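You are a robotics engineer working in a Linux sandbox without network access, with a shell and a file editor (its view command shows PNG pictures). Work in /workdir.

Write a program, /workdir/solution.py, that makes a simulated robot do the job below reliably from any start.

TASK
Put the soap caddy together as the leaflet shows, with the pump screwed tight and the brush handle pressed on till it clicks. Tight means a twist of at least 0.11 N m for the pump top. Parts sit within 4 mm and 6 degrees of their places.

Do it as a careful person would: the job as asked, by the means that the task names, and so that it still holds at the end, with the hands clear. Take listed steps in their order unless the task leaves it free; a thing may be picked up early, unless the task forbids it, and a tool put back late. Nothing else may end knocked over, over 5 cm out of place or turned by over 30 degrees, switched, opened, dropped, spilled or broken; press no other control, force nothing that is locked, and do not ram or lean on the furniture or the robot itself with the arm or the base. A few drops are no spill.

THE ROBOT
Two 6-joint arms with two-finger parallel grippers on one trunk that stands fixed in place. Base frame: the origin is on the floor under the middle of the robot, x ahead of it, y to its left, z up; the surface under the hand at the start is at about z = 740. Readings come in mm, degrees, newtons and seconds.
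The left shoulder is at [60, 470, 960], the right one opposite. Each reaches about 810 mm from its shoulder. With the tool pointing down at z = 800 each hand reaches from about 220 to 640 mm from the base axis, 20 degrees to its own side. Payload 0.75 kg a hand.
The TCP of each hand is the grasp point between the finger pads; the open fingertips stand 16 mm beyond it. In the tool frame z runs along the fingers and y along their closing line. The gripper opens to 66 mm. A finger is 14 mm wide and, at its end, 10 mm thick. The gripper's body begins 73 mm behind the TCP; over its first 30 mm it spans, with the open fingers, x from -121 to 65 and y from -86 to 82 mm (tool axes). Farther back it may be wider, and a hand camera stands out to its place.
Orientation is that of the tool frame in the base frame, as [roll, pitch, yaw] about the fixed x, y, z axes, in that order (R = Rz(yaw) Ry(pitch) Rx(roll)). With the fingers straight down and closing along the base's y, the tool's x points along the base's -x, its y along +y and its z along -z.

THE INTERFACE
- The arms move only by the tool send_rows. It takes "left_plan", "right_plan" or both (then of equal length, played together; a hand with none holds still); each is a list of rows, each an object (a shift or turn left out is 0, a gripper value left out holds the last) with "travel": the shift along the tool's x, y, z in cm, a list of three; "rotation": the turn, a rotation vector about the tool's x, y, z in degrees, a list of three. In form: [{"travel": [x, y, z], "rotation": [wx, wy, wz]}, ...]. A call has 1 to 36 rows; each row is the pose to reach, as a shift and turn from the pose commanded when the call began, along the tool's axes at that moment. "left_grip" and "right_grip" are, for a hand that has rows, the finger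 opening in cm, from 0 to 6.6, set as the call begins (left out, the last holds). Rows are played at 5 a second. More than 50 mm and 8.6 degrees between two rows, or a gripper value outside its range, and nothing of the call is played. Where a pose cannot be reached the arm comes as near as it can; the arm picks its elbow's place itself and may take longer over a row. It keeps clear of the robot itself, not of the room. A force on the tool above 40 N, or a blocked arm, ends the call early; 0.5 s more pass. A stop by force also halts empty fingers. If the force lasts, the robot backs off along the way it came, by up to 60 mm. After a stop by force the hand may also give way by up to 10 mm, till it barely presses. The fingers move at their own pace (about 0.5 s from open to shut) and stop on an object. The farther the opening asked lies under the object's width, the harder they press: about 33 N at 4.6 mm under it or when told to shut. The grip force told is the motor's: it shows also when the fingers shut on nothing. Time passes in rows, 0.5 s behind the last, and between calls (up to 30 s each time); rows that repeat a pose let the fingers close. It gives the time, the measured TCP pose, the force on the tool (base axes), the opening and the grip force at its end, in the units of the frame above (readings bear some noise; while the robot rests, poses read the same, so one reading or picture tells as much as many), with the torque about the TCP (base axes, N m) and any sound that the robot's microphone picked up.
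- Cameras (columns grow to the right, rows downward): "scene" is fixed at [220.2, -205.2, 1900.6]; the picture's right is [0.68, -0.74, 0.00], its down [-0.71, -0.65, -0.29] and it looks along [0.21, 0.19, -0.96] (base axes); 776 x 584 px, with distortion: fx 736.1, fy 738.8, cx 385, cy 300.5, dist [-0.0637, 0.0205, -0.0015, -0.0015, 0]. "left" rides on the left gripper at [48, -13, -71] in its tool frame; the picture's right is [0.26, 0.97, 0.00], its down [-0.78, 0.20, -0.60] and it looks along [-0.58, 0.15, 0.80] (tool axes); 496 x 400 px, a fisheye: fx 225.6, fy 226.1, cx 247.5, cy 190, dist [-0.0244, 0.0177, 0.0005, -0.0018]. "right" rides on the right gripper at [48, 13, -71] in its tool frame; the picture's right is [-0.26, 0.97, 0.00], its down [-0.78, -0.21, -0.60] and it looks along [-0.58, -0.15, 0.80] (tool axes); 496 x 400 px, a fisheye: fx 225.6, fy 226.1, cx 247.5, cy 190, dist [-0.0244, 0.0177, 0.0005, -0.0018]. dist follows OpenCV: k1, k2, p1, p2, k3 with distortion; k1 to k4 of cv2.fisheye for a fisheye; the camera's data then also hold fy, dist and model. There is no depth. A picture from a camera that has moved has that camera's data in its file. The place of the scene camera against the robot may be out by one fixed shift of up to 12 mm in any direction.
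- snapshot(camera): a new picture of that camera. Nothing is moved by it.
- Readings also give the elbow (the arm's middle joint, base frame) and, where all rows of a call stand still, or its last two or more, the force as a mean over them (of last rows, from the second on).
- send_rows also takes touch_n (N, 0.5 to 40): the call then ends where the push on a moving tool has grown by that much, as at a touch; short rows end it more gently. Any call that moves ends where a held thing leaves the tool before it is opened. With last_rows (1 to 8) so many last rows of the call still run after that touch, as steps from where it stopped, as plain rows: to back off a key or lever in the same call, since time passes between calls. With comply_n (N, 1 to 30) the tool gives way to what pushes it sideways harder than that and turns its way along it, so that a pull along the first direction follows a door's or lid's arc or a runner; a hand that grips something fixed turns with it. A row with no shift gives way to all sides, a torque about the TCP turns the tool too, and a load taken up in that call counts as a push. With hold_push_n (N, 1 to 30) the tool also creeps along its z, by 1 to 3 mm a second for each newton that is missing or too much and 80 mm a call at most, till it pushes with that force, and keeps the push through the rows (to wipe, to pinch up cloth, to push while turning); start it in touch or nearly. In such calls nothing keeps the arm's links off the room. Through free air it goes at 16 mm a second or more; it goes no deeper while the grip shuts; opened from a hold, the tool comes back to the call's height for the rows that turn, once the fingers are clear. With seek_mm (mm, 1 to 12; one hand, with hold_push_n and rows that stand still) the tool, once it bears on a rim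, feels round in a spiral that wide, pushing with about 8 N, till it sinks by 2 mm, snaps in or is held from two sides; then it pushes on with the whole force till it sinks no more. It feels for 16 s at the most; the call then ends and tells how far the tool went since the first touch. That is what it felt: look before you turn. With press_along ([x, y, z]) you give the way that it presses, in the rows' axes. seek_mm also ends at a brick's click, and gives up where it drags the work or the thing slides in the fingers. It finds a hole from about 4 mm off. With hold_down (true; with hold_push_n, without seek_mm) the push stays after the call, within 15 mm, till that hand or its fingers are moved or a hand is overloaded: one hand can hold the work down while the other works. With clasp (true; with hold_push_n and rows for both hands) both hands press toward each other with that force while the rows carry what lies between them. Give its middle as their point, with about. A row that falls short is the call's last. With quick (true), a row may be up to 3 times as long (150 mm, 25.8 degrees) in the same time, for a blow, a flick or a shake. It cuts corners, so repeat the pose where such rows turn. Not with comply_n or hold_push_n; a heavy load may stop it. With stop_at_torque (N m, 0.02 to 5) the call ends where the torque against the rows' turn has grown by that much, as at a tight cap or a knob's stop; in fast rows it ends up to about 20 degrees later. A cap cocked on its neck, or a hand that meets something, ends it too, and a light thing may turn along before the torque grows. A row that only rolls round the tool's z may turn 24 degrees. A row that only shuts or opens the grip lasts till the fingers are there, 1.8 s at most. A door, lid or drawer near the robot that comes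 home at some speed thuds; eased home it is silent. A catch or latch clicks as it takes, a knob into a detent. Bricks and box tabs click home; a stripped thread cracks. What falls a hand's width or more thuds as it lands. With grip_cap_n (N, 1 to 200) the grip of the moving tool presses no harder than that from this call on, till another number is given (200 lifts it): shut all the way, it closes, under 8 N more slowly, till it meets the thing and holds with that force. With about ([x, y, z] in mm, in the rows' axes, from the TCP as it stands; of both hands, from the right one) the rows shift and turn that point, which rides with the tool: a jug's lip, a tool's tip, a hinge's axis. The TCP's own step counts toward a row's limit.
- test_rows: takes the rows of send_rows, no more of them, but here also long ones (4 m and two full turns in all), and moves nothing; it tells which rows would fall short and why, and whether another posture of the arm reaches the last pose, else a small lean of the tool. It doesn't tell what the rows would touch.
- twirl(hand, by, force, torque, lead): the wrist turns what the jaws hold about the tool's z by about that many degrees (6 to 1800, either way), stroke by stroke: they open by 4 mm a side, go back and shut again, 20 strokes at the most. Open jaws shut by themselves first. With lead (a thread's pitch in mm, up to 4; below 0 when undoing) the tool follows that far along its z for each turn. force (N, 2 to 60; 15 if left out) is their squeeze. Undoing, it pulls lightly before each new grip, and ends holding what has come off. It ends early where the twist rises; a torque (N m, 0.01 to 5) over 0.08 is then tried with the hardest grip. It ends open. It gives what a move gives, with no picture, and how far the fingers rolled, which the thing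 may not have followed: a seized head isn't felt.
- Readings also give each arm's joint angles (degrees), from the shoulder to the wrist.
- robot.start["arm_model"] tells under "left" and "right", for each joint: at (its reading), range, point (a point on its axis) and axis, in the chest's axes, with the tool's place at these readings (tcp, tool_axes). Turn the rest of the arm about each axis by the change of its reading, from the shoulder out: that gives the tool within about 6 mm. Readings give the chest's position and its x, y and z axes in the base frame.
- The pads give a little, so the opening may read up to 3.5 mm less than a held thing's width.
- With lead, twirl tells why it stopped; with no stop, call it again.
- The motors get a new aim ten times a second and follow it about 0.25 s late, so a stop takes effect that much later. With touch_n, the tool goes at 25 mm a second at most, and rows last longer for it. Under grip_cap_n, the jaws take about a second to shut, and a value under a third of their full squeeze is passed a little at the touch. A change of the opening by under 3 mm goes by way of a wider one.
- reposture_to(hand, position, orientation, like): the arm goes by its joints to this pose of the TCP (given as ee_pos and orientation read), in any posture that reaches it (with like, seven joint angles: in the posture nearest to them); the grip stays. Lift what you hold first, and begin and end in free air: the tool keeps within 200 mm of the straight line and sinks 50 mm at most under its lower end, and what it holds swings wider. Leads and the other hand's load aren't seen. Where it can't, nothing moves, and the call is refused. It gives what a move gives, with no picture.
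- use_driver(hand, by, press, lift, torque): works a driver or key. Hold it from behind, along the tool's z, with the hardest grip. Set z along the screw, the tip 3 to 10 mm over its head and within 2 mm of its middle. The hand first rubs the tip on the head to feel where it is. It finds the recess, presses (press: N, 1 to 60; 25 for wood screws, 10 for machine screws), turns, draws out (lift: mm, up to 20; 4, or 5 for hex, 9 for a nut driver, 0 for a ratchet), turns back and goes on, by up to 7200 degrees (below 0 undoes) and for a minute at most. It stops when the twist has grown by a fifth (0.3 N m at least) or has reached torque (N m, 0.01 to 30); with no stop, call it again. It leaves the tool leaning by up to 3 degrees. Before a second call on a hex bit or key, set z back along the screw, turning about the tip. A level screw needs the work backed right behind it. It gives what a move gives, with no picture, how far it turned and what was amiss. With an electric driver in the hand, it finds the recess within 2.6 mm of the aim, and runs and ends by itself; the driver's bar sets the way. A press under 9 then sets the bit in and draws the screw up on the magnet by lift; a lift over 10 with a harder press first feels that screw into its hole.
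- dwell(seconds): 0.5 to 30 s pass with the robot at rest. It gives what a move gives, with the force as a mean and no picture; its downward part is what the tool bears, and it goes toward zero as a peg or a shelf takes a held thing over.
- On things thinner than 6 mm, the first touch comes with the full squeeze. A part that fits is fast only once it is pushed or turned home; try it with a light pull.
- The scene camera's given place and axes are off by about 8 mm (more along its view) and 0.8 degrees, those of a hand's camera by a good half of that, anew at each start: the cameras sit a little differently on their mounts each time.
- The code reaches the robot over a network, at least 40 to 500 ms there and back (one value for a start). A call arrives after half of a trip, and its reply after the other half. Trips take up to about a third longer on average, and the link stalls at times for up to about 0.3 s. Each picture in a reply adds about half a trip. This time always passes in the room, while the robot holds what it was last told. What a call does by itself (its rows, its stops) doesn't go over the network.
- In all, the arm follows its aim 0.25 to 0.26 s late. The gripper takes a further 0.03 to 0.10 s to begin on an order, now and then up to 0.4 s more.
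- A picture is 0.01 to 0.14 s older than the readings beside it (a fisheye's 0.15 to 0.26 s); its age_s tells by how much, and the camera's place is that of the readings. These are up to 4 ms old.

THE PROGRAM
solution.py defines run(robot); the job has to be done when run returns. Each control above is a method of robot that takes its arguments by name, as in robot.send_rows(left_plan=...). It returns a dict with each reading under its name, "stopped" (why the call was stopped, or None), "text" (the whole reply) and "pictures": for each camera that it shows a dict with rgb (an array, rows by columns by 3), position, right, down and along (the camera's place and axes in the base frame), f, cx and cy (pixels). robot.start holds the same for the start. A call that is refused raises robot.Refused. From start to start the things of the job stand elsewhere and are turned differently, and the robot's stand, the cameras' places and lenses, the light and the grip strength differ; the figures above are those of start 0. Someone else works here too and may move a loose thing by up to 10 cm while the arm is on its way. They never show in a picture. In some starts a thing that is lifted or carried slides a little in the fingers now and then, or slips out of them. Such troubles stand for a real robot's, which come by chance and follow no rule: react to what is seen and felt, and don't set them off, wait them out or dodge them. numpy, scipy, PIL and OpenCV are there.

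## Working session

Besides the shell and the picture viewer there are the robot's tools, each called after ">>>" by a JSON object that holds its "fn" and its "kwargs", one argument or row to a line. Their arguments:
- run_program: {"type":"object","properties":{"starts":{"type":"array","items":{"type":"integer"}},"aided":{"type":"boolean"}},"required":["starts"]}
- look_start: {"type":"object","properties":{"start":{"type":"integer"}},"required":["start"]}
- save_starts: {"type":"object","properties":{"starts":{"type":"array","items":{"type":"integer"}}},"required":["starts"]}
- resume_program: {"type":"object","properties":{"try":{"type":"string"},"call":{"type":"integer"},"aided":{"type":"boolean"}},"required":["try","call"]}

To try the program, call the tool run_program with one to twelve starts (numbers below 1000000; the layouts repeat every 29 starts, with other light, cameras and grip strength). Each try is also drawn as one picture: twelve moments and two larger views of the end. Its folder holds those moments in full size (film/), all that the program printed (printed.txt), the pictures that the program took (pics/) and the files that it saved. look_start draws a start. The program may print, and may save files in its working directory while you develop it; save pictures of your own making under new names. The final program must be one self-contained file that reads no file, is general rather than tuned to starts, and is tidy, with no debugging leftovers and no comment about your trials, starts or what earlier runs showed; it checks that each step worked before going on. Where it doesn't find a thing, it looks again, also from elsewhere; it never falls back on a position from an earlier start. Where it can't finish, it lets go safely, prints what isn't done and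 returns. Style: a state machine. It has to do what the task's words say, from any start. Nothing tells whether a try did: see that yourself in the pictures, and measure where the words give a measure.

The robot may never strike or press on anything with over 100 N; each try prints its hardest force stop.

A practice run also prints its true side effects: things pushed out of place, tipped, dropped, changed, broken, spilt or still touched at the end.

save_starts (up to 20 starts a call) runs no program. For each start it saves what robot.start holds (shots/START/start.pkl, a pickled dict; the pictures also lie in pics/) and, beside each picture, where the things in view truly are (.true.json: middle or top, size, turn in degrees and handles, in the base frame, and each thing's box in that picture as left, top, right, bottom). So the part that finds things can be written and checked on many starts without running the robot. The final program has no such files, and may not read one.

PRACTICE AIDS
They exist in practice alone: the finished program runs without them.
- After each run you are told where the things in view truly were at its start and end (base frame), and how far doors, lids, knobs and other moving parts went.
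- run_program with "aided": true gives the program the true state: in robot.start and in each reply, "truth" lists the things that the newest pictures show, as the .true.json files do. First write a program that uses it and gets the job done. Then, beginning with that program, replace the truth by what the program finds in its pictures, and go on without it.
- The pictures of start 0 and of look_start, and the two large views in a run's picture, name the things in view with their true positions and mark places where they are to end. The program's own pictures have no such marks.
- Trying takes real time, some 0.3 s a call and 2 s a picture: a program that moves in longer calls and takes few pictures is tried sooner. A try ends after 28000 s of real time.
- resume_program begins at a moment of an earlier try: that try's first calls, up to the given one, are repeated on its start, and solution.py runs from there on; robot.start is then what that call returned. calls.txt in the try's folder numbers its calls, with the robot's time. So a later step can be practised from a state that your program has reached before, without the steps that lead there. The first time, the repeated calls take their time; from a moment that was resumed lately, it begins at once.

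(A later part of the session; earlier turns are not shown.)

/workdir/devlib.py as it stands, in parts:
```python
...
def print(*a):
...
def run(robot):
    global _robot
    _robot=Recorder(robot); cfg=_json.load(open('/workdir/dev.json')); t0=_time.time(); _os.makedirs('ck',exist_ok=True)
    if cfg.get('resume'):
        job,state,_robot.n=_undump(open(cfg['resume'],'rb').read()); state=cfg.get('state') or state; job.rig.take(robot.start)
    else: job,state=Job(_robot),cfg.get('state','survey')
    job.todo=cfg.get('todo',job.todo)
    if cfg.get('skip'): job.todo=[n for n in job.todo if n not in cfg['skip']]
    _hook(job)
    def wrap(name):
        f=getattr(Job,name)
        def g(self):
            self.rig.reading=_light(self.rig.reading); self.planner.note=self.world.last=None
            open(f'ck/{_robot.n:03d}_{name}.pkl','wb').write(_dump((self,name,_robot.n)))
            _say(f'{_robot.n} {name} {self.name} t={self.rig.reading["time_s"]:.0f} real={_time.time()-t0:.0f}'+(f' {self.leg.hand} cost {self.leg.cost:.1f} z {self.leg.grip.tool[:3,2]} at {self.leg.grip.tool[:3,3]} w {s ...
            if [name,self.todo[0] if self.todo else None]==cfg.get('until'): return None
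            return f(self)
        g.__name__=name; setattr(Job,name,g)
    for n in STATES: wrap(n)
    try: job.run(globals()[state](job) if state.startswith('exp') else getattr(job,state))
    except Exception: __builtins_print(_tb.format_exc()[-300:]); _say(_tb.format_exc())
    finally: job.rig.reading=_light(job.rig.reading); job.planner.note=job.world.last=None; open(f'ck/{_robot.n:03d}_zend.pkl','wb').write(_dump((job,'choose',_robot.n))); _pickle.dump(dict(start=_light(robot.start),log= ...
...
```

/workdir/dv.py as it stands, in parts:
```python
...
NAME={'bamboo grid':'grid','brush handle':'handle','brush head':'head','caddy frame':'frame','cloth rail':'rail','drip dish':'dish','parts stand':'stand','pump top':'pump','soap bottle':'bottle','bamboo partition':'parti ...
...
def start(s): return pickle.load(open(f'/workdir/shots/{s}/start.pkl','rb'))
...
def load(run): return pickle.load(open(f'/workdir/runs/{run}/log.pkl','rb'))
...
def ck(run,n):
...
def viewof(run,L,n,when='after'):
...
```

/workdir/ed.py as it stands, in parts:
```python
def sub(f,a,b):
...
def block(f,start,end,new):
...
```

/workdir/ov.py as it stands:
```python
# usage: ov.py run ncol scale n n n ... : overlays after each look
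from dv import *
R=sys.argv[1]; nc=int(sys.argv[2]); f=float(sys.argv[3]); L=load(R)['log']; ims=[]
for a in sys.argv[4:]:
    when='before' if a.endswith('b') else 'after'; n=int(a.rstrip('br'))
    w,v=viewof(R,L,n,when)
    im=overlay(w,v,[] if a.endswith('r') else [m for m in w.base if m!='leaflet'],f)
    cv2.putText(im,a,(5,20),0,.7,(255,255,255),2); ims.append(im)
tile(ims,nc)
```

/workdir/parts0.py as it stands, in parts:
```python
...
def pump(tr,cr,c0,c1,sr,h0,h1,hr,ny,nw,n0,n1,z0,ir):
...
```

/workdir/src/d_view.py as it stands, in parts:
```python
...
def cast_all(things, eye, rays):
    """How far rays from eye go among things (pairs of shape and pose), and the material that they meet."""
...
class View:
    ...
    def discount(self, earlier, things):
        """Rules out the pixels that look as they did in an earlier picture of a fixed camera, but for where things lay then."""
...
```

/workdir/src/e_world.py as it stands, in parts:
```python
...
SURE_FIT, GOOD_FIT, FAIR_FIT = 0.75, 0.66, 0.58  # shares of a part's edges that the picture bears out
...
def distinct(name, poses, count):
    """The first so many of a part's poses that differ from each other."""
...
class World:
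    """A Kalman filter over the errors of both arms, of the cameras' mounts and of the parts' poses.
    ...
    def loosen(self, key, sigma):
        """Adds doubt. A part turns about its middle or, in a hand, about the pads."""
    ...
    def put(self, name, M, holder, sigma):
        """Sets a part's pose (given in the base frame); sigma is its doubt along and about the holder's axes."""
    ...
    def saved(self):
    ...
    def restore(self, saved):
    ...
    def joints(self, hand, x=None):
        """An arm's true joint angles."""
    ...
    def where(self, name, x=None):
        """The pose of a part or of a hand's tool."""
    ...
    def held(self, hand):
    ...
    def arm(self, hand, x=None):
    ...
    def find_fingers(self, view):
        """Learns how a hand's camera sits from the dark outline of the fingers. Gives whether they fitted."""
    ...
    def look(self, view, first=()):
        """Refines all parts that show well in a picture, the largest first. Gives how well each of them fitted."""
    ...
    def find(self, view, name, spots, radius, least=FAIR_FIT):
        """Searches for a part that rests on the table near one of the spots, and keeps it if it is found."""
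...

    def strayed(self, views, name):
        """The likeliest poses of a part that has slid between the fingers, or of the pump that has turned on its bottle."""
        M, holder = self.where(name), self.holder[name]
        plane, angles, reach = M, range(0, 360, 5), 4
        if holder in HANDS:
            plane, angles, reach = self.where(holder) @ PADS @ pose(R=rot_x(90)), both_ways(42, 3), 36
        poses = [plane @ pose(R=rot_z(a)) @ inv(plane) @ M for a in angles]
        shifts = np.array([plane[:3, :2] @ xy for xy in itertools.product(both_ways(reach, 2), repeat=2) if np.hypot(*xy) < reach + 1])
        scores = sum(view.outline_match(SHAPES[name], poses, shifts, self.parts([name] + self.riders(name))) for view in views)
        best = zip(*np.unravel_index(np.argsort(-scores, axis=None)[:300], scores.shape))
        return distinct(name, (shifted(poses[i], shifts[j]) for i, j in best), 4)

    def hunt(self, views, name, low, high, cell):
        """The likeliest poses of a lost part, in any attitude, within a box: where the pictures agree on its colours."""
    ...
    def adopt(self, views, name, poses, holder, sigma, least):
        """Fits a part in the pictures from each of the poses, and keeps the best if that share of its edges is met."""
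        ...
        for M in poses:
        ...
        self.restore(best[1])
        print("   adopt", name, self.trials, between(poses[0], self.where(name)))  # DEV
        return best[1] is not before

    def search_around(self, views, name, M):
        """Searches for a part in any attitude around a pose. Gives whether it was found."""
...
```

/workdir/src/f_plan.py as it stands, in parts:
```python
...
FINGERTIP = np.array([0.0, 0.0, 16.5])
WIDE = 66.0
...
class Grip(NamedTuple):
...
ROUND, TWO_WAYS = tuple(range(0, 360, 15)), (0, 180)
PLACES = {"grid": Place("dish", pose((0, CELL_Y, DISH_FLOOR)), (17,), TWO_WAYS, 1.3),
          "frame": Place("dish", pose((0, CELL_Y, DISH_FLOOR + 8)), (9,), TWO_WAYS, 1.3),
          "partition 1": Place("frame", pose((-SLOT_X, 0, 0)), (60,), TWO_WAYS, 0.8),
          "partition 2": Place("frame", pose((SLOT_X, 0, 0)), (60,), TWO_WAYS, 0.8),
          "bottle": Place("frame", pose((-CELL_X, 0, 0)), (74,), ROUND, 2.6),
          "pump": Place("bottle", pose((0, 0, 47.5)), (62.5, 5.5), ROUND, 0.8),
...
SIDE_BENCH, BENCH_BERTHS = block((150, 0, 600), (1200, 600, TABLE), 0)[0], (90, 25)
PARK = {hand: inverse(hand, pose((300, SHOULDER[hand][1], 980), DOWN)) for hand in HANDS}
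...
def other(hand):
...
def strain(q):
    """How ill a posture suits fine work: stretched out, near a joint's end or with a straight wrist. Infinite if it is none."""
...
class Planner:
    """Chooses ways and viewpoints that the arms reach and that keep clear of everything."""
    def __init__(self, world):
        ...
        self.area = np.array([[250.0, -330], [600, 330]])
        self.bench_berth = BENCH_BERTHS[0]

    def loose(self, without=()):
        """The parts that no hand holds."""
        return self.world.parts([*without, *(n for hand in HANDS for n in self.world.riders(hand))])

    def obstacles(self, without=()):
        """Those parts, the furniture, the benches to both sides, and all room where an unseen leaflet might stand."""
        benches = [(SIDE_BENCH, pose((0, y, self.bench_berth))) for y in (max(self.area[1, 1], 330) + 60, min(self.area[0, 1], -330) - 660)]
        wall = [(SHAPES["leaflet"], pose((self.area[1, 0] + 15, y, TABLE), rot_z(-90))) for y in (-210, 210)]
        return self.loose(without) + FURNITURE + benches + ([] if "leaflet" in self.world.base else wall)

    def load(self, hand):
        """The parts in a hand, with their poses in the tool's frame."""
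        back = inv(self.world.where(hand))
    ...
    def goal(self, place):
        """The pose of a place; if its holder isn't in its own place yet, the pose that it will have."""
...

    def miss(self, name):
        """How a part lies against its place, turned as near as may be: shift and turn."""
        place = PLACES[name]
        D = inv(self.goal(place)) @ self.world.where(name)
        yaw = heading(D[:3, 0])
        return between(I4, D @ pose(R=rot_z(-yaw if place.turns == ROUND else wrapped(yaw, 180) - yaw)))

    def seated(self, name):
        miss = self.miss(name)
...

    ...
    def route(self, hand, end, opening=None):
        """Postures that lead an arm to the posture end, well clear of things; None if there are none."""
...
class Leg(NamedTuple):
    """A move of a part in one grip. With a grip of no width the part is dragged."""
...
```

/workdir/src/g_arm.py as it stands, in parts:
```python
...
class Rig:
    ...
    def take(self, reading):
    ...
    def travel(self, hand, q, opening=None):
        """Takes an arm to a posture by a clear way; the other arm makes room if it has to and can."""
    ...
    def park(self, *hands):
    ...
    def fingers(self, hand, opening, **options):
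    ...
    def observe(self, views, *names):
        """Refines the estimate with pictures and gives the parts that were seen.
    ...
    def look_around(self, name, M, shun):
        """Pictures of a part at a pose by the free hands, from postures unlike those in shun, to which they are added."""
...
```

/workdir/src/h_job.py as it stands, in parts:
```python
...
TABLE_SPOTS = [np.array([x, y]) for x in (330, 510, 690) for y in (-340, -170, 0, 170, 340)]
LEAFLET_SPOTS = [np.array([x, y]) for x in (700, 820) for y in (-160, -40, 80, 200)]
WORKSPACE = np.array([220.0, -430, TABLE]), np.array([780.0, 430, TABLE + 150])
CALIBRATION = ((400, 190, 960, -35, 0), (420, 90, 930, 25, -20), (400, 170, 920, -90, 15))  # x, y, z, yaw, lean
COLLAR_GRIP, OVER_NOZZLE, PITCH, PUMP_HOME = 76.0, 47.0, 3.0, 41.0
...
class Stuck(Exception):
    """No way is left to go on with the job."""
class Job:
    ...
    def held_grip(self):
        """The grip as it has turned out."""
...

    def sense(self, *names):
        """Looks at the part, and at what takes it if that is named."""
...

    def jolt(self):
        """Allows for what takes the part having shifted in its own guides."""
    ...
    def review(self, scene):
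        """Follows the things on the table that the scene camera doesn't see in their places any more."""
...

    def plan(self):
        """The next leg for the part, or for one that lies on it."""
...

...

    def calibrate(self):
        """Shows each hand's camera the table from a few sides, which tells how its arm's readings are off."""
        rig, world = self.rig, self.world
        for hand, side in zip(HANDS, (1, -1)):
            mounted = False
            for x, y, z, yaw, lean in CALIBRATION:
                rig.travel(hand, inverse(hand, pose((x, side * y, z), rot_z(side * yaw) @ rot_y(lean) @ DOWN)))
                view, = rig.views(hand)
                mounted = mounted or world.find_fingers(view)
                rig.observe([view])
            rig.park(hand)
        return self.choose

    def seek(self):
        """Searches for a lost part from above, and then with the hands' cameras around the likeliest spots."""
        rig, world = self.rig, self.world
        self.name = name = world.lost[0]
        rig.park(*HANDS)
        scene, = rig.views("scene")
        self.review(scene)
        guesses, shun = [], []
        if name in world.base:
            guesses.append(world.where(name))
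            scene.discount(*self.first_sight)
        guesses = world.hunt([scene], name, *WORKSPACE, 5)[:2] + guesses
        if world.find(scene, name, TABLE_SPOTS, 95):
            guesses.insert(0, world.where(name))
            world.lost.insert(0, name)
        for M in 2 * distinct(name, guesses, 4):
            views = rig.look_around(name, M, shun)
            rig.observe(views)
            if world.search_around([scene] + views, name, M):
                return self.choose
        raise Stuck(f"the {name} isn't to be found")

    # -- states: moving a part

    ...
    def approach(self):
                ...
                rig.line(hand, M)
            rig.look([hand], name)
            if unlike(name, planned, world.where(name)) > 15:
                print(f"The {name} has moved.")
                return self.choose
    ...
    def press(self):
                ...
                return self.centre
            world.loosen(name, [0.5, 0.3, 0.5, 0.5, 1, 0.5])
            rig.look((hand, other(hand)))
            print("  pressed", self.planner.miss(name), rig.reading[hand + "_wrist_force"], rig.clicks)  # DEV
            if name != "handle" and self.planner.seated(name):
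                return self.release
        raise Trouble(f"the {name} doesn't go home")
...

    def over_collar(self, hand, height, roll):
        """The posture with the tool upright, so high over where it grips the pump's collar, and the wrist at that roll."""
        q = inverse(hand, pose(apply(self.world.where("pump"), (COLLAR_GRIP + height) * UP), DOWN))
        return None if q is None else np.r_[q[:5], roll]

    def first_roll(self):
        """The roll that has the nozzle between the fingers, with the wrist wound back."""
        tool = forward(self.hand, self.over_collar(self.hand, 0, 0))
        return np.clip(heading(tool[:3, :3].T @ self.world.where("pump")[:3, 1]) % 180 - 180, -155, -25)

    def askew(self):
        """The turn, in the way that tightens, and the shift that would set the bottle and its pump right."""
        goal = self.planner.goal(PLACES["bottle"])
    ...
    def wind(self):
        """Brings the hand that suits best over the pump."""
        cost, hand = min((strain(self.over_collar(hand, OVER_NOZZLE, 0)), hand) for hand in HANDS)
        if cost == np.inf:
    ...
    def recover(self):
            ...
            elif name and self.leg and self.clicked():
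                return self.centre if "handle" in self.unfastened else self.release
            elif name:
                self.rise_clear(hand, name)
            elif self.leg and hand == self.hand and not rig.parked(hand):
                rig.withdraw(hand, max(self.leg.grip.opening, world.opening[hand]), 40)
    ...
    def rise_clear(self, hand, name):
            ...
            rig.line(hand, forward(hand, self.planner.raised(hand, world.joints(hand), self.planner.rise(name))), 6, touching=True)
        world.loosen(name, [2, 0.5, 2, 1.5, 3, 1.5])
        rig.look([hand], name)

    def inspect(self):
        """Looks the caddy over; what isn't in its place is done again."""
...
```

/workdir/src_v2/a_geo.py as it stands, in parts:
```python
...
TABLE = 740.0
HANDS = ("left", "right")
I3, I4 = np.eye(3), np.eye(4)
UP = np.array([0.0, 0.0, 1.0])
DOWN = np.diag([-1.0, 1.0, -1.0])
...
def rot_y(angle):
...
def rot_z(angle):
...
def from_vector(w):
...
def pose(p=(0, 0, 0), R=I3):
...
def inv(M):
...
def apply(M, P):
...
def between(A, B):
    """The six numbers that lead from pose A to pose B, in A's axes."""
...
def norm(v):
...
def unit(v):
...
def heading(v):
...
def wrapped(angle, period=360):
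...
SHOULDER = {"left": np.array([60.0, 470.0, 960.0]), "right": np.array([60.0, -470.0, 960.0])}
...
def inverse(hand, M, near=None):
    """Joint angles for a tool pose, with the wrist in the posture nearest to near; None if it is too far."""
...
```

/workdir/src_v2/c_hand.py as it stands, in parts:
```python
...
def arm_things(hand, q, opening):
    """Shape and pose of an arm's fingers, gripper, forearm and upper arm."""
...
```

View /workdir/v/a.png

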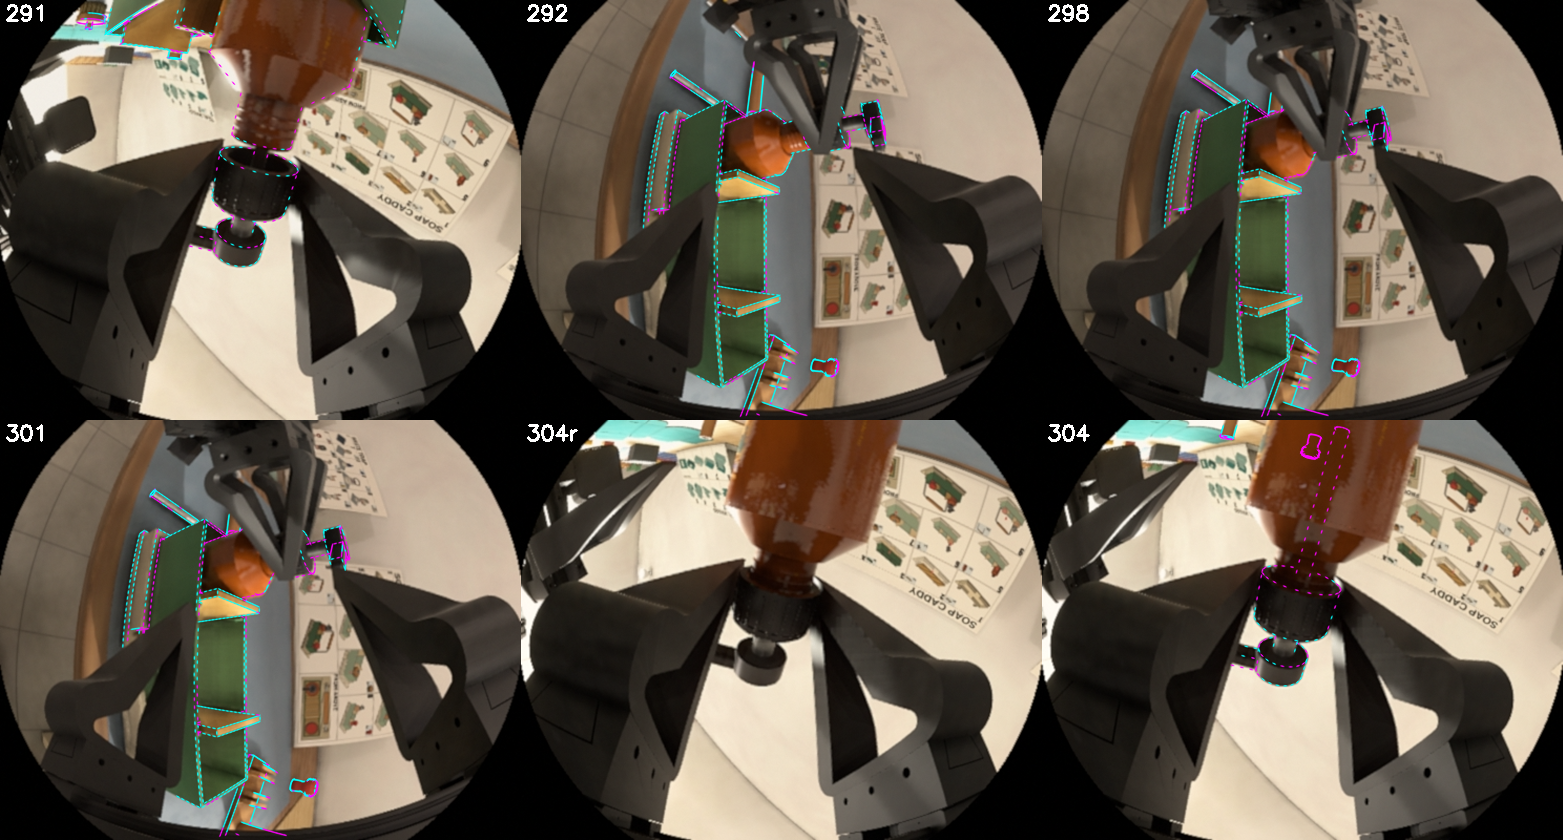

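```bash
cd /workdir && awk '/approach bottle/{p=1} p' runs/032_start3/trace.txt | grep -v -E '^    arrive' | cut -c1-180 | awk '/approach pump/{p=1} p' | head -150
```

```text
226 approach pump t=549 real=1310 right cost 7.1 z [ 0.9  0.2 -0.3] at [-10.7  -2.9  41. ] w 5 to None False
   look 229 right 2.4s pump 0.98/1 stand 0.99/1 handle 0.98/1
   look 231 right 1.7s pump 0.95/0 stand 0.98/1 handle 1.00/0
   look 233 right 0.8s pump 0.93/1 stand 0.98/0
233 grip pump t=593 real=1346
  width 3.6 of 5 [ 0.7  1.2 -0.2 -0.4 -0.  -0.1]
237 lift pump t=601 real=1352
   look 239 right 0.7s pump 0.94/1 stand 0.99/0
  slid [-1.3 -0.1  0.7 -0.4  0.9 -0.3] sunk 24.798264870141022 24.24896983807748
239 carry pump t=603 real=1358
240 insert pump t=610 real=1370
   look 241 right 1.2s pump 0.89/1 dish 0.94/2 head 0.72/7
243 press pump t=614 real=1376
244 release pump t=616 real=1378
248 check pump t=620 real=1383
   look 249 right 2.6s pump 0.69/2 dish 0.88/3 handle 1.00/1 stand 0.93/1 head 0.73/8
  placed pump [ 352.9 -145.6  -40.2  -71.5   82.7   76.6]
249 choose pump t=620 real=1387
250 approach pump t=620 real=1401 right cost 1.2 z [ 1.   0.3 -0.2] at [-6.2 -1.7 67.1] w 29.5 to bottle False
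   look 252 right 2.1s pump 0.86/10 stand 0.95/0 handle 1.00/1 dish 0.79/0 head 0.98/3
   look 254 right 0.8s pump 0.87/1 stand 0.92/0 head 0.99/1 dish 0.70/0 handle 0.99/0
   look 256 right 1.4s pump 0.86/1 stand 0.91/0 head 0.94/1 handle 1.00/0 dish 0.62/0
256 grip pump t=633 real=1419
  width 28.9 of 29.5 [-0.6  0.4  0.5  0.  -0.2 -0.1]
259 lift pump t=639 real=1423
   look 261 right 0.9s pump 0.93/1 handle 1.00/0 stand 0.94/0 dish 0.82/0 head 0.77/0
  slid [ 0.  -0.8 -0.1 -0.6  0.4  0.3] sunk 23.471467072712322 23.987766098783695
261 carry pump t=641 real=1429
262 watch pump t=648 real=1435
263 insert pump t=656 real=1455
   look 264 right 1.1s pump 0.85/1 bottle -
   look 265 left 4.3s bottle 0.89/1 pump 0.97/2 dish 0.97/1 frame 0.82/1 rail 0.99/0
   look 268 right 0.8s pump 0.85/0
   look 269 left 4.2s pump 0.82/3 dish 0.97/0 frame 0.81/0 rail 0.99/1 bottle 0.92/1
  hover [ 0.3  1.6 67.5  0.   0.1  0. ] [0.8 0.3 0.6 0.3 0.4 3.1]
  settled [ 0.5 -0.1 66.2  0.3 -0.1 -0. ]
  lowered 48.5 [ 1.2 -0.1 47.3 -0.1 -0.5  0. ]
  lowered 35.8 [ 0.3 -0.5 35.1 -0.1 -0.5  0. ]
  lowered 23.2 [-0.4 -1.1 22.5 -0.1 -0.4  0. ]
  lowered 10.5 [ 1.4  0.7  9.2  0.  -0.3  0. ]
   look 275 right 1.6s pump 0.89/0 bottle 0.78/2 p1 0.99/0 frame 0.97/0
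   look 276 left 1.4s pump 0.62/0 dish 0.97/0 frame 0.84/1 rail 0.98/1
   adopt pump [0.78] [0. 0. 0. 0. 0. 0.]
   adopt pump [0.78, 0.76, 0.76, 0.76, 0.81] [0. 0. 0. 0. 0. 0.]
  hover [ 1.3  0.2 10.1  0.1 -0.2 -0. ] [0.6 0.3 0.2 0.2 0.4 3.1]
  settled [0.3 0.3 8.3 0.2 0.2 0. ]
  lowered -4.0 [-2.5  3.2  7.2  0.9  0.9  0. ]
In insert: the pump catches
281 recover pump t=696 real=1539
   look 284 right 0.4s pump 0.89/2
284 choose pump t=700 real=1546
284 carry pump t=700 real=1547
285 watch pump t=703 real=1549
286 insert pump t=710 real=1566
   look 287 right 0.6s pump 0.84/2 bottle -
   look 288 left 3.0s bottle 0.88/0 pump 0.93/1 dish 0.96/0 frame 0.82/5 rail 0.99/0
   look 290 right 0.4s pump 0.87/1
   look 291 left 3.5s pump 0.83/1 dish 0.95/1 frame 0.82/2 rail 0.99/0 bottle 0.88/0
  hover [ 0.8  0.1 68.8 -0.5 -0.5  0. ] [0.7 0.3 0.5 0.3 0.4 3.2]
  settled [ 0.1  0.6 66.9  0.1  0.1  0. ]
  lowered 48.5 [ 0.5 -0.3 47.2 -0.3 -0.3  0. ]
  lowered 35.8 [ 0.5 -0.  35.7 -0.  -0.1  0. ]
  lowered 23.2 [ 0.3 -1.2 22.3  0.  -0.2  0. ]
  lowered 10.5 [-1.7  1.2 13.7  0.3  0.2  0. ]
   look 299 right 3.2s pump 0.64/0 bottle 0.80/5 p1 0.88/3 frame 0.98/1
   look 300 left 2.6s pump 0.58/4 dish 0.97/1 frame 0.85/1 rail 0.98/1
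   adopt pump [0.68] [0. 0. 0. 0. 0. 0.]
   adopt pump [0.62, 0.82, 0.82, 0.76, 0.72] [-8.8 -1.2 -8.3 -0.5  4.2  2.6]
In insert: the pump has slid in the fingers
300 recover pump t=729 real=1622
   look 303 right 0.2s pump 0.56/1
   adopt pump [0.58] [0. 0. 0. 0. 0. 0.]
   adopt pump [0.55, 0.55, 0.55, 0.52, 0.58] [0. 0. 0. 0. 0. 0.]
In recover: the pump isn't where it should be
303 recover pump t=746 real=1653
309 choose pump t=766 real=1672
309 seek pump t=766 real=1672
   look 314 right 1.2s dish 0.89/2 head 0.93/26
   adopt pump [0.78, 0.45, 0.48, 0.47, 0.48, 0.43] [-0.   1.3 -1.   0.2 -2.5  6.8]
314 choose pump t=794 real=1733
   review pump 0.65
315 approach pump t=794 real=1748 right cost 1.2 z [ 1.  -0.3 -0.2] at [-6.2  1.7 67.1] w 29.5 to bottle False
   look 317 right 0.4s pump 0.68/1 dish 0.89/1 head 0.94/11
   look 319 right 0.3s pump 0.64/1 head 0.92/1
   adopt pump [0.62] [0. 0. 0. 0. 0. 0.]
   adopt pump [0.62] [ 1.1 -1.8  0.4 -0.3  0.7 -1.5]
   look 321 right 0.8s pump 0.63/2 head 0.90/1
   adopt pump [0.62] [0. 0. 0. 0. 0. 0.]
   adopt pump [0.62] [-0.  -0.1 -0.3  0.1  0.4 -0.2]
321 grip pump t=823 real=1770
  width 29.0 of 29.5 [-0.6  1.   1.1  0.2 -0.1 -0.3]
324 lift pump t=830 real=1774
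   look 326 right 0.8s pump 0.60/1 head 0.85/0
   adopt pump [0.59] [0. 0. 0. 0. 0. 0.]
   adopt pump [0.59, 0.59, 0.58, 0.54, 0.6] [0. 0. 0. 0. 0. 0.]
  slid [-1.1  0.7 -0.4  0.3 -0.   0.1] sunk 25.082115882861252 23.98776609878369
326 carry pump t=832 real=1788
327 watch pump t=843 real=1800
328 insert pump t=852 real=1816
   look 329 right 0.2s pump 0.57/1 bottle -
   look 330 left 2.7s pump 0.65/2 bottle 0.11/0 dish 0.91/2 frame 0.69/1 stand 0.37/1
   adopt bottle [0.09] [-0.1 -0.1  0.  -0.   0.   0. ]
   adopt bottle [0.13, 0.23, 0.29, 0.22, 0.27, 0.24] [-0.1 -0.1  0.  -0.   0.   0. ]
   adopt bottle [0.09] [-0.1 -0.1  0.  -0.   0.   0. ]
In insert: the bottle isn't where it should be
330 recover pump t=852 real=1840
   look 332 right 0.8s pump 0.57/1
   adopt pump [0.55] [0. 0. 0. 0. 0. 0.]
   adopt pump [0.56, 0.56, 0.55, 0.55, 0.54] [0. 0. 0. 0. 0. 0.]
In recover: the pump isn't where it should be
332 recover pump t=862 real=1862
337 choose pump t=878 real=1886
337 seek pump t=878 real=1886
   look 342 left 2.2s frame 0.73/0 dish 0.96/7 rail 0.95/0 p1 0.73/2 p2 0.98/1
   adopt bottle [0.43, 0.41, 0.56, 0.34, 0.48, 0.33] [  -4.2   25.   -14.3   -1.6   26.5 -163.8]
   look 344 left 2.6s dish 0.96/1 frame 0.77/9 rail 0.98/0 stand 0.77/2 p1 0.68/1
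   adopt bottle [0.45, 0.45, 0.46, 0.37, 0.58, 0.42] [-14.8   9.3 113.8 162.7  55.   10.4]
   look 346 left 4.9s frame 0.71/1 dish 0.95/6 stand 0.96/0 rail 0.97/1 p1 0.74/1 p2 0.98/0 head 0.65/2
   adopt bottle [0.57, 0.51, 0.62, 0.59, 0.45, 0.54] [-0.4 -0.4  0.2 -0.1  0.1  0.1]
   look 349 left 1.5s frame 0.56/1 stand 0.95/0 rail 0.99/0 dish 0.96/0 p1 0.88/2
   look 350 right 3.2s dish 0.95/1 frame 0.77/2 stand 0.97/2 head 0.95/0 rail 0.96/5
   adopt bottle [0.41, 0.48, 0.46, 0.52, 0.44, 0.47] [  -3.5   24.7  -14.4   -1.6   26.6 -163.8]
   look 354 left 2.4s frame 0.75/2 dish 0.95/6 rail 1.00/1 stand 0.86/0 p1 0.70/0 p2 0.99/0
   look 355 right 1.8s frame 0.85/3 rail 0.75/2 dish 0.96/2 p1 0.92/0 p2 0.94/0
   adopt bottle [0.42, 0.43, 0.43, 0.41, 0.39, 0.42] [-15.4   9.3 113.7 162.6  55.3  10.5]
   look 358 left 4.0s frame 0.62/1 dish 0.92/0 stand 0.90/1 p1 0.42/0
   adopt bottle [0.48, 0.46, 0.49, 0.47, 0.51, 0.46] [-0.6  0.1  0.1 -0.2  0.1 -0.2]
Giving up: the bottle isn't to be found
358 finish bottle t=1015 real=2209
Not done: pump, head, handle, rail.
```

```bash
cd /workdir && export OMP_NUM_THREADS=1 && python3 tr.py 032_start3 274 344 pump bottle; python3 ov.py 032_start3 4 0.8 275 276 299r 300r 299b 300b 303r 314 330 342 346 350
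```

```text
275 r pump: [404. 118. 864.] est [401.4 115.3 865.9] bottle: [397. 125. 813.] est [394.1 123.9 813.1]
276 l pump: [404. 118. 864.] est [401.4 115.3 865.9] bottle: [397. 125. 813.] est [394.  123.8 813.1]
284 r pump: [406. 120. 925.] est [402.  115.8 926.3] bottle: [397. 125. 813.] est [394.  123.8 813.1]
287 r pump: [405. 120. 959.] est [401.9 117.  960.8] bottle: [397. 125. 813.] est [394.  123.8 813.1]
288 l pump: [405. 120. 959.] est [401.9 117.4 960.1] bottle: [397. 125. 813.] est [394.  123.6 813.2]
290 r pump: [404. 118. 924.] est [400.7 115.6 925.2] bottle: [397. 125. 813.] est [394.  123.6 813.2]
291 l pump: [404. 118. 924.] est [401.2 115.5 924.6] bottle: [397. 125. 813.] est [393.9 123.5 813.2]
299 r pump: [404. 117. 858.] est [401.5 116.1 866.5] bottle: [395. 122. 813.] est [393.5 122.9 813. ]
300 l pump: [404. 117. 858.] est [401.5 116.1 866.4] bottle: [395. 122. 813.] est [393.5 122.8 813. ]
303 r pump: [401. 117. 927.] est [395.9 112.  928. ] bottle: [391. 121. 884.] est [393.5 122.9 813. ]
314 r pump: [ 308. -203.  763.] est [ 306.1 -206.9  761.7] bottle: [ 287. -164.  764.] est [393.3 123.8 813. ]
317 r pump: [ 308. -203.  763.] est [ 306.6 -204.7  762.8] bottle: [ 287. -164.  764.] est [393.1 122.6 813. ]
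319 r pump: [ 308. -203.  763.] est [ 306.6 -204.5  762.8] bottle: [ 287. -164.  764.] est [393.1 122.5 813. ]
321 r pump: [ 308. -203.  763.] est [ 306.1 -205.7  761.1] bottle: [ 287. -164.  764.] est [393.1 122.6 813. ]
326 r pump: [ 308. -204.  797.] est [ 305.9 -206.9  794.5] bottle: [ 286. -166.  798.] est [393.1 122.6 813. ]
329 r pump: [404. 121. 956.] est [402.  121.7 957.6] bottle: [394. 124. 913.] est [393.1 122.6 813. ]
330 l pump: [404. 121. 956.] est [402.  121.7 957.6] bottle: [394. 124. 913.] est [393.1 122.7 813. ]
332 r pump: [404. 121. 956.] est [402.  122.2 957.1] bottle: [394. 124. 913.] est [393.  122.7 813. ]
342 l pump: [407. 122. 856.] est [408.6 135.  857.3] bottle: [397. 125. 813.] est [392.6 122.7 813.1]
344 l pump: [407. 122. 856.] est [408.6 135.  857.3] bottle: [397. 125. 813.] est [393.1 123.  813.1]
```

View /workdir/v/a.png

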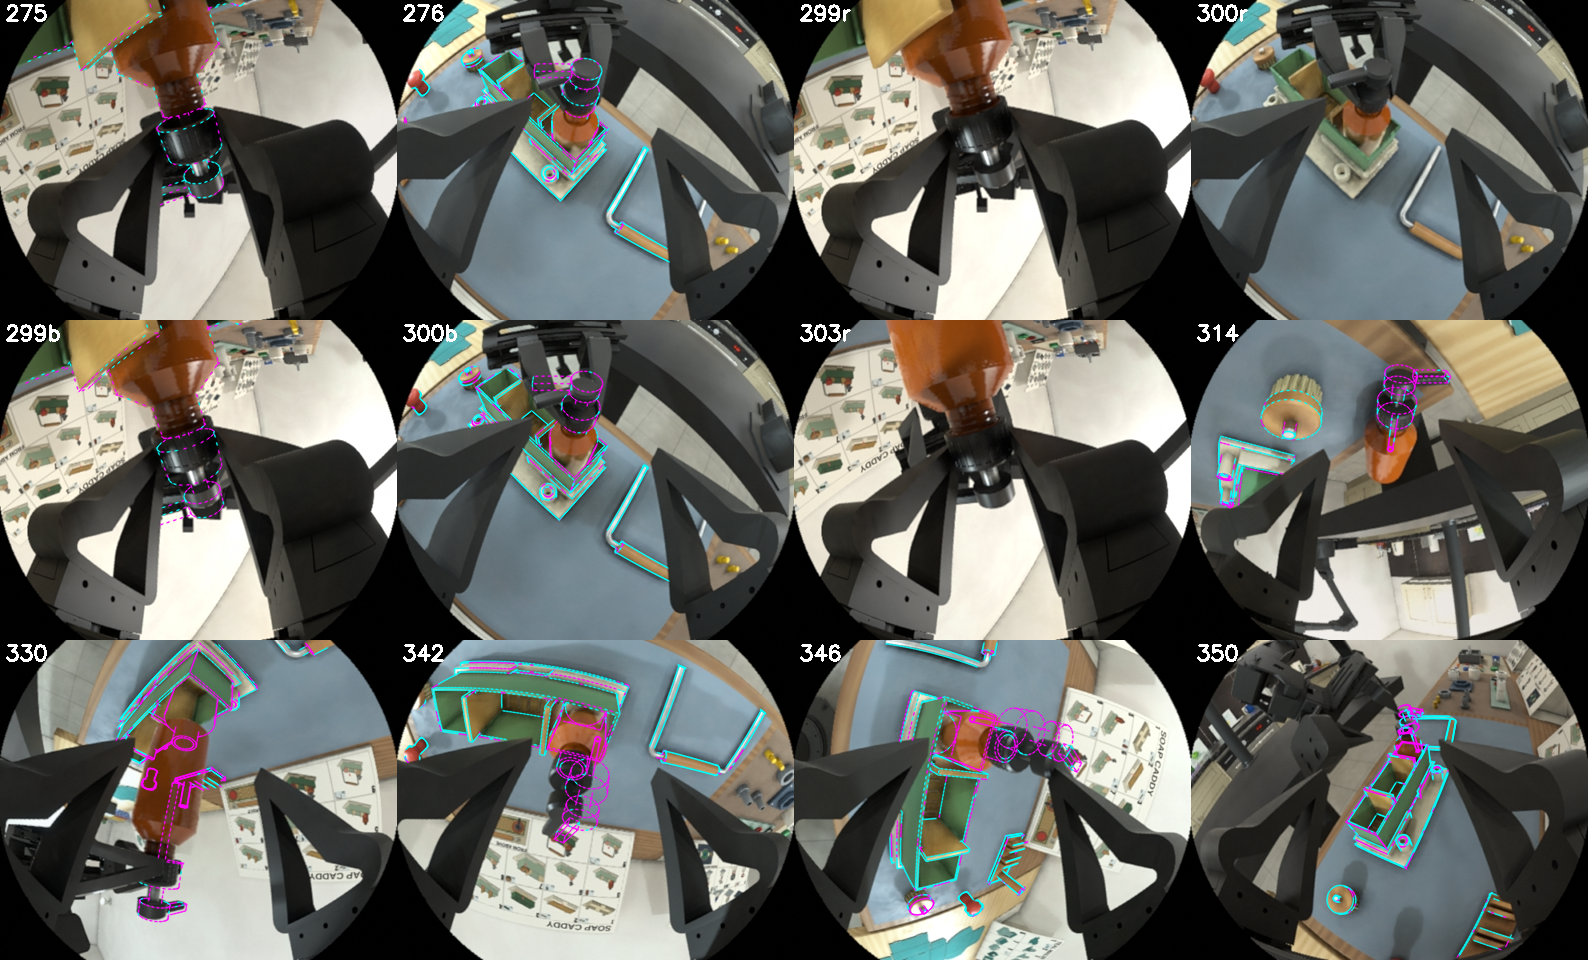

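```bash
cd /workdir && grep -H -E "has moved|has left|has slid" runs/0[23]*/trace.txt | grep -v start86 | sed 's/trace.txt//' | cut -c6-100; cat > mv.py <<'E'
# things whose true place jumps while not handled
from dv import *
import glob
for R in sys.argv[1:]:
    try: D=load(R)
    except Exception: continue
    last={}
    for e in [dict(n=0,r=D['start'])]+D['log']:
        for t in (e['r'] or {}).get('truth',[]) or []:
            n=NAME.get(t['name'])
            if n and n!='partition' and 'centre' in t:
                c=np.array(t['centre'],float)
                if n in last and norm((c-last[n][1])[:2])>15 and abs(c[2]-last[n][1][2])<3 and e['n']-last[n][0]<6 and c[2]<800: print(R,n,last[n][0],e['n'],last[n][1],c)
                last[n]=(e['n'],c)
E
export OMP_NUM_THREADS=1; python3 mv.py $(ls runs | grep -E '^0(2[5-9]|3)')
```

```text
030_start22/:The handle has moved.
030_start7/:The grid has moved.
030_start7/:The head has moved.
030_start7/:The head has moved.
031_start22/:In insert: the pump has slid in the fingers
031_start22/:The handle has moved.
031_start22/:The handle has moved.
031_start22/:In lift: the rail has left the fingers
032_start3/:In lift: the bottle has left the fingers
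032_start3/:In insert: the pump has slid in the fingers
032_start60/:In recover: the pump has left the fingers
032_start63/:The head has moved.
032_start70/:The bottle has slid to the fingertips.
032_start77/:The frame has moved.
028_start12 grid 51 52 [545. -12. 778.] [396.  60. 780.]
030_start22 handle 418 419 [ 473. -186.  767.] [ 456. -246.  767.]
030_start7 grid 22 23 [506.  60. 744.] [525.  18. 744.]
030_start7 head 573 574 [413. -79. 761.] [434. -92. 761.]
031_start22 handle 422 423 [ 473. -186.  767.] [ 377. -172.  767.]
031_start35 grid 51 52 [606.  94. 744.] [581. 141. 744.]
031_start40 grid 27 28 [519.  64. 744.] [475.  88. 744.]
031_start42 pump 211 212 [ 599. -144.  796.] [ 466. -240.  794.]
031_start48 pump 27 28 [518. 151. 797.] [365. 371. 798.]
032_start60 pump 212 213 [ 666. -161.  793.] [546.  27. 795.]
032_start62 pump 30 31 [525.   1. 799.] [ 304. -280.  797.]
032_start63 grid 30 31 [563.  20. 778.] [532. -35. 780.]
032_start63 head 273 274 [ 343. -257.  761.] [ 385. -253.  761.]
032_start77 pump 29 30 [522. 151. 799.] [371. 365. 799.]
032_start77 frame 73 74 [627. 366. 770.] [658. 324. 770.]
```

```bash
cd /workdir && cat ed.py && rm -rf src_v3 && cp -r src src_v3 && cat > e4.py <<'E'
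from ed import *
J,P,A,W='h_job','f_plan','g_arm','e_world'
import ed,inspect
print(inspect.getsource(ed.sub))
E
grep -n "PARK" src/*.py | cut -c1-170
```

```text
def sub(f,a,b):
    f='/workdir/src/'+f+'.py' if '.' not in f else '/workdir/'+f; s=open(f).read(); assert s.count(a)==1,(f,s.count(a),a); open(f,'w').write(s.replace(a,b))
def block(f,start,end,new):
    f='/workdir/src/'+f+'.py'; s=open(f).read(); assert s.count(start)==1,(f,s.count(start),start); i=s.index(start); j=s.index(end,i+len(start)); open(f,'w').write(s[:i]+new+s[j:])
src/f_plan.py:102:PARK = {hand: inverse(hand, pose((300, SHOULDER[hand][1], 980), DOWN)) for hand in HANDS}
src/f_plan.py:245:        ways += [[start, a, c, b, end] for a in outs for b in ins for c in (self.raised(hand, (a + b) / 2, 90), PARK[hand])]
src/g_arm.py:186:        if way is None and not self.world.held(other(hand)) and self.planner.route(other(hand), PARK[other(hand)]):
src/g_arm.py:197:        return np.abs(self.world.joints(hand) - PARK[hand]).max() < 5
src/g_arm.py:202:                self.travel(hand, PARK[hand])
src/h_job.py:148:            rig.play(hand, eased([world.joints(hand), PARK[hand]], hand, 30), **{f"{hand}_grip": WIDE / 10})
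src/h_job.py:322:        self.rig.travel(watcher, PARK[watcher] if q is None or len(shun) == 3 else q, WIDE)
```

```bash
cd /workdir && cat > e4.py <<'E'
from ed import *
J,P,A,W='h_job','f_plan','g_arm','e_world'
# parking
sub(P,'''PARK = {hand: inverse(hand, pose((300, SHOULDER[hand][1], 980), DOWN)) for hand in HANDS}
''','''WORKSPACE = np.array([220.0, -430, TABLE]), np.array([780.0, 430, TABLE + 150])
''')
sub(J,'''WORKSPACE = np.array([220.0, -430, TABLE]), np.array([780.0, 430, TABLE + 150])
''','')
sub(P,'''        self.bench_berth = BENCH_BERTHS[0]

''','''        self.bench_berth = BENCH_BERTHS[0]
        self.home = {hand: self.parking(hand) for hand in HANDS}

    def parking(self, hand):
        """The posture at the table's side in which an arm hides least of it from the scene camera."""
        eye, ahead = self.world.eye("scene")[:3, 3], inverse(hand, pose((300, SHOULDER[hand][1], 980), DOWN))
        rays = unit(np.stack(np.meshgrid(*np.linspace(*WORKSPACE, 16).T), -1).reshape(-1, 3) - eye)

        def cost(q):
            return np.isfinite(cast_all(arm_things(hand, q, WIDE), eye, rays)[0]).mean() + abs(q[0]) / 1000

        return min((ahead + [turn * np.sign(SHOULDER[hand][1]), 0, 0, 0, 0, 0] for turn in range(0, 81, 20)), key=cost)

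''')
sub(P,"90), PARK[hand])]","90), self.home[hand])]")
sub(A,"self.planner.route(other(hand), PARK[other(hand)])","self.planner.route(other(hand), self.planner.home[other(hand)])")
sub(A,"self.world.joints(hand) - PARK[hand]","self.world.joints(hand) - self.planner.home[hand]")
sub(A,"self.travel(hand, PARK[hand])","self.travel(hand, self.planner.home[hand])")
sub(J,"[world.joints(hand), PARK[hand]]","[world.joints(hand), self.planner.home[hand]]")
sub(J,"PARK[watcher] if q is None","self.planner.home[watcher] if q is None")
# miss at the mouth of the guide
block(P,'    def miss(self, name):','    def seated','''    def miss(self, name):
        """How a part lies against its place, turned as near as may be: its shift where it enters its guide, and its turn."""
        place = PLACES[name]
        D = pose(-place.entry * UP) @ inv(self.goal(place)) @ self.world.where(name) @ pose(place.entry * UP)
        yaw = heading(D[:3, 0])
        return between(I4, D @ pose(R=rot_z(-yaw if place.turns == ROUND else wrapped(yaw, 180) - yaw)))

''')
sub(J,'''            world.loosen(name, [0.5, 0.3, 0.5, 0.5, 1, 0.5])
''','''            world.loosen(name, [0.5, 0.3, 0.5, 0.5, 1, 0.5])
            self.jolt()
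''')
sub(J,'''            if name != "handle" and self.planner.seated(name):
''','''            if self.is_home():
''')
sub(J,'''    def sense(self, *names):''','''    def is_home(self):
        """Whether the held part is down in its place. The thread holds the pump at once, however it leans."""
        miss = self.planner.miss(self.name)
        if self.name == "pump":
            return norm(miss[:2]) < 8 and miss[2] < 3.5
        return self.name != "handle" and self.planner.seated(self.name)

    def look_at_load(self, hand):
        """Looks how a part hangs in the fingers. A pump that rises from the thread brings the bottle along."""
        world, views = self.world, self.rig.views(hand)
        if world.held(hand) == "pump" and norm(self.planner.miss("pump")[:2]) < 40:
            if world.adopt(views, "bottle", [world.where("pump") @ inv(PLACES["pump"].seat)], hand, [2, 1.5, 3, 2, 2, 2], SURE_FIT):
                world.put("pump", world.where("pump"), "bottle", [1, 1, 1, 1, 1, 5])
        self.rig.observe(views, world.held(hand))

    def sense(self, *names):''')
sub(J,'''        rig.look([hand], name)
        grip = self.held_grip()
''','''        self.look_at_load(hand)
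        if world.held(hand) != name:
            return self.choose
        grip = self.held_grip()
''')
sub(J,'''        world.loosen(name, [2, 0.5, 2, 1.5, 3, 1.5])
        rig.look([hand], name)
''','''        world.loosen(name, [2, 0.5, 2, 1.5, 3, 1.5])
        self.look_at_load(hand)
''')
sub(J,'''                return self.centre if "handle" in self.unfastened else self.release
''','''                return self.centre if "handle" in self.unfastened else self.release
            elif name == self.name == "pump" and self.leg and self.leg.place.holder and self.is_home():
                return self.release
''')
# leaning over the pump
block(J,'    def over_collar(','    def first_roll','''    def over_collar(self, hand, height, roll):
        """The posture with the tool so high over where it grips the pump's collar, and the wrist at that roll.

        Down there the tool is upright; higher up it may lean, if that spares the arm.
        """
        tips = apply(self.world.where("pump"), (COLLAR_GRIP + height) * UP - FINGERTIP)
        axis = unit(np.cross(tips - SHOULDER[hand], UP))
        postures = {lean: inverse(hand, pose(tips, from_vector(lean * axis) @ DOWN) @ pose(-FINGERTIP)) for lean in np.linspace(0, height / 6, 4)}
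        q = postures[min(postures, key=lambda lean: strain(postures[lean]) + lean / 5)]
        return None if q is None else np.r_[q[:5], roll]

''')
sub(J,'''        cost, hand = min((strain(self.over_collar(hand, OVER_NOZZLE, 0)), hand) for hand in HANDS)''',
'''        cost, hand = min((sum(strain(self.over_collar(hand, h, 0)) for h in (0, OVER_NOZZLE)), hand) for hand in HANDS)''')
# overviews and seek
sub(J,'CALIBRATION = (','OVERVIEWS = (')
block(J,'    def calibrate(self):','    # -- states: moving a part','''    def calibrate(self):
        """Shows each hand's camera the table, which tells how its arm's readings are off."""
        mounted = dict.fromkeys(HANDS, False)
        for view in self.overviews():
            mounted[view.camera] = mounted[view.camera] or self.world.find_fingers(view)
            self.rig.observe([view])
        return self.choose

    def seek(self):
        """Searches for a lost part with the scene camera, then with the hands' cameras, and looks closely at the likeliest spots."""
        rig, world = self.rig, self.world
        self.name = name = world.lost[0]
        rig.park(*HANDS)
        scene, = views = rig.views("scene")
        self.review(scene)
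        last, shun = [], []

        def confirmed(guesses):
            return any(self.look_closely(name, M, scene, shun) for M in distinct(name, guesses, 4))

        if name in world.base:
            scene.discount(*self.first_sight)
            last = [world.where(name)]
        if confirmed(world.sighted(scene, name, TABLE_SPOTS) + (world.hunt(views, name, *WORKSPACE, 5)[:2] + last if last else [])):
            return self.choose
        for view in self.overviews():
            rig.observe([view])
            views.append(view)
            if confirmed(world.sighted(view, name, TABLE_SPOTS)):
                return self.choose
        if confirmed(world.hunt(views, name, *WORKSPACE, 5)[:3] + last):
            return self.choose
        raise Stuck(f"the {name} isn't to be found")

''')
sub(J,'''    def plan(self):''','''    def overviews(self):
        """Takes pictures of the table with each hand's camera from a few sides, one at a time."""
        for hand, side in zip(HANDS, (1, -1)):
            for x, y, z, yaw, lean in OVERVIEWS:
                self.rig.park(other(hand))
                self.rig.travel(hand, inverse(hand, pose((x, side * y, z), rot_z(side * yaw) @ rot_y(lean) @ DOWN)))
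                yield from self.rig.views(hand)
        self.rig.park(*HANDS)

    def look_closely(self, name, M, scene, shun):
        """Searches for a part around a pose with the hands' cameras. Gives whether it was found."""
        views = self.rig.look_around(name, M, shun)
        self.rig.observe(views)
        return self.world.search_around([scene] + views, name, M)

    def plan(self):''')
sub(W,'''    def strayed(self''','''    def sighted(self, view, name, spots):
        """The pose in which a part seems to rest on the table, in a list that is empty if it doesn't show."""
        before = self.saved()
        poses = [self.where(name)] if self.find(view, name, spots, 95) else []
        self.restore(before)
        return poses

    def strayed(self''')
sub(W,'''between(poses[0], self.where(name)))  # DEV''','''name in self.base and between(poses[0], self.where(name)))  # DEV''')
E
python3 e4.py && export OMP_NUM_THREADS=1 && cat > t13.py <<'E'
from dv import *
import glob
for s in list(range(100,140))+list(range(5140,5160))+[31,38,29]:
    r=start(s); w=World(r['pictures']['scene']); p=Planner(w)
    o=[round(p.home[h][0]) for h in HANDS]
    if any(o): print(s,np.round(r['pictures']['scene']['position']),o)
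r=load('032_start86')['start']; print([round(Planner(World(r['pictures']['scene'])).home[h][0]) for h in HANDS])
# bottle hypothesis
for R,n in [('032_start64',304),('032_start3',303),('032_start3',326),('032_start3',329),('032_start3',284),('032_start3',287),('032_start3',290),('032_start64',280),('032_start64',284)]:
    L=load(R)['log']; w,v=viewof(R,L,n,'before'); h=v.camera
    print(R,n,w.adopt([v],'bottle',[w.where('pump')@inv(PLACES['pump'].seat)],h,[2,1.5,3,2,2,2],SURE_FIT))
j=ck('032_start79','999'[:0]+'*zend'); j.world.lost=[]
for h in HANDS: print(h,[(strain(j.over_collar(h,z,0)),j.over_collar(h,z,0)) for z in (0,23.5,47)])
E
python3 t13.py
```

```text
117 [ 183. -628. 1389.] [0, -60]
135 [ 108. -759. 1650.] [0, -60]
5156 [ 190.  724. 1438.] [60, 0]
31 [  57. -617. 1760.] [0, -40]
38 [  80.  452. 1973.] [20, 0]
[60, 0]
   adopt bottle [0.74] [  -8.76    1.48  -72.22   -2.76    0.56 -165.65]
032_start64 304 False
   adopt bottle [0.81] [ 6.38  0.68  1.65 -0.06 -1.97 -0.05]
032_start3 303 True
   adopt bottle [0.84] [ 2.04 -1.77  0.71 -0.95 -1.05 -0.01]
032_start3 326 True
   adopt bottle [0.82] [-3.03  3.01  0.01  1.4   0.72  0.01]
032_start3 329 True
   adopt bottle [0.32] [  -5.85    0.64  -71.62   -1.14    0.41 -120.27]
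032_start3 284 False
   adopt bottle [0.29] [   0.28    0.5  -104.06   -0.12    0.03 -120.17]
032_start3 287 False
   adopt bottle [0.29] [   1.49    0.52  -69.33    0.45   -0.13 -120.17]
032_start3 290 False
   adopt bottle [0.29] [   0.18    1.05 -104.05   -0.44    0.27 -165.29]
032_start64 280 False
   adopt bottle [0.31] [  -1.16   -0.37  -67.53   -0.18   -0.27 -164.79]
032_start64 284 False
left [(inf, array([-53.21,  60.37,  24.86,   0.  ,  94.77,   0.  ])), (np.float64(0.9861521782665973), array([-53.2 ,  52.55,  35.67,   0.  ,  87.87,   0.  ])), (np.float64(0.2784441779895036), array([-53.2 ,  46.77,  42.38,  -0.  ,  83.01,   0.  ]))]
right [(np.float64(2.159718899449649), array([53.  , 58.36, 28.81,  0.  , 92.84,  0.  ])), (np.float64(0.7105755291226826), array([53.01, 51.41, 37.83,  0.  , 86.84,  0.  ])), (np.float64(0.1776467863643208), array([53.03, 45.95, 43.92,  0.  , 82.3 ,  0.  ]))]
```

```bash
cd /workdir && cat > e5.py <<'E'
from ed import *
J,P,A,W='h_job','f_plan','g_arm','e_world'
sub(J,"[2, 1.5, 3, 2, 2, 2], SURE_FIT)","[2, 1.5, 3, 2, 2, 2], FAIR_FIT)")
sub(J,"np.linspace(0, height / 6, 4)","np.linspace(height / 6, 0, 4)")
block(J,'''        """Brings the hand that suits best over the pump."""''','''        self.rig.park(other(hand))
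        self.rig.travel(hand, self.over_collar''','''        """Brings the nearer hand over the pump."""
        hand = min(HANDS, key=lambda hand: norm(SHOULDER[hand] - self.world.where("pump")[:3, 3]))
        if self.over_collar(hand, 0, 0) is None:
            raise Stuck("no hand gets over the pump")
        self.leg = Leg(0, hand, Grip(I4, 29.0, 48.0, 0), PLACES["pump"])
''')
sub('devlib.py',"job.rig.take(robot.start)\n","job.rig.take(robot.start); job.planner.home={h:job.planner.parking(h) for h in HANDS}; job.world.lost=cfg.get('lost',job.world.lost)\n")
E
python3 e5.py && cat mk.sh && ./mk.sh devlib.py && ls runs/032_start3/ck | grep -E '^30' && sed -n '300,306p' runs/032_start3/calls.txt | cut -c1-150 && echo '{"resume":"/workdir/runs/032_start3/ck/303_recover.pkl","lost":[],"until":["approach","head"]}' > dev.json
```

```text
#!/bin/bash
# usage: mk.sh extra files...   builds solution.py from src
cd /workdir; cat src/[a-z]_*.py | grep -v '^from [a-z]_[a-z]* import \*' > solution.py; for f in "$@"; do cat $f >> solution.py; done; python -m py_compile solution.py
300_recover.pkl
303_recover.pkl
309_choose.pkl
309_seek.pkl
300 729.1 s snapshot
301 742.9 s dwell
302 746.3 s send_rows
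303 746.4 s snapshot
304 752.2 s dwell
305 759.8 s send_rows
306 762.1 s send_rows
```

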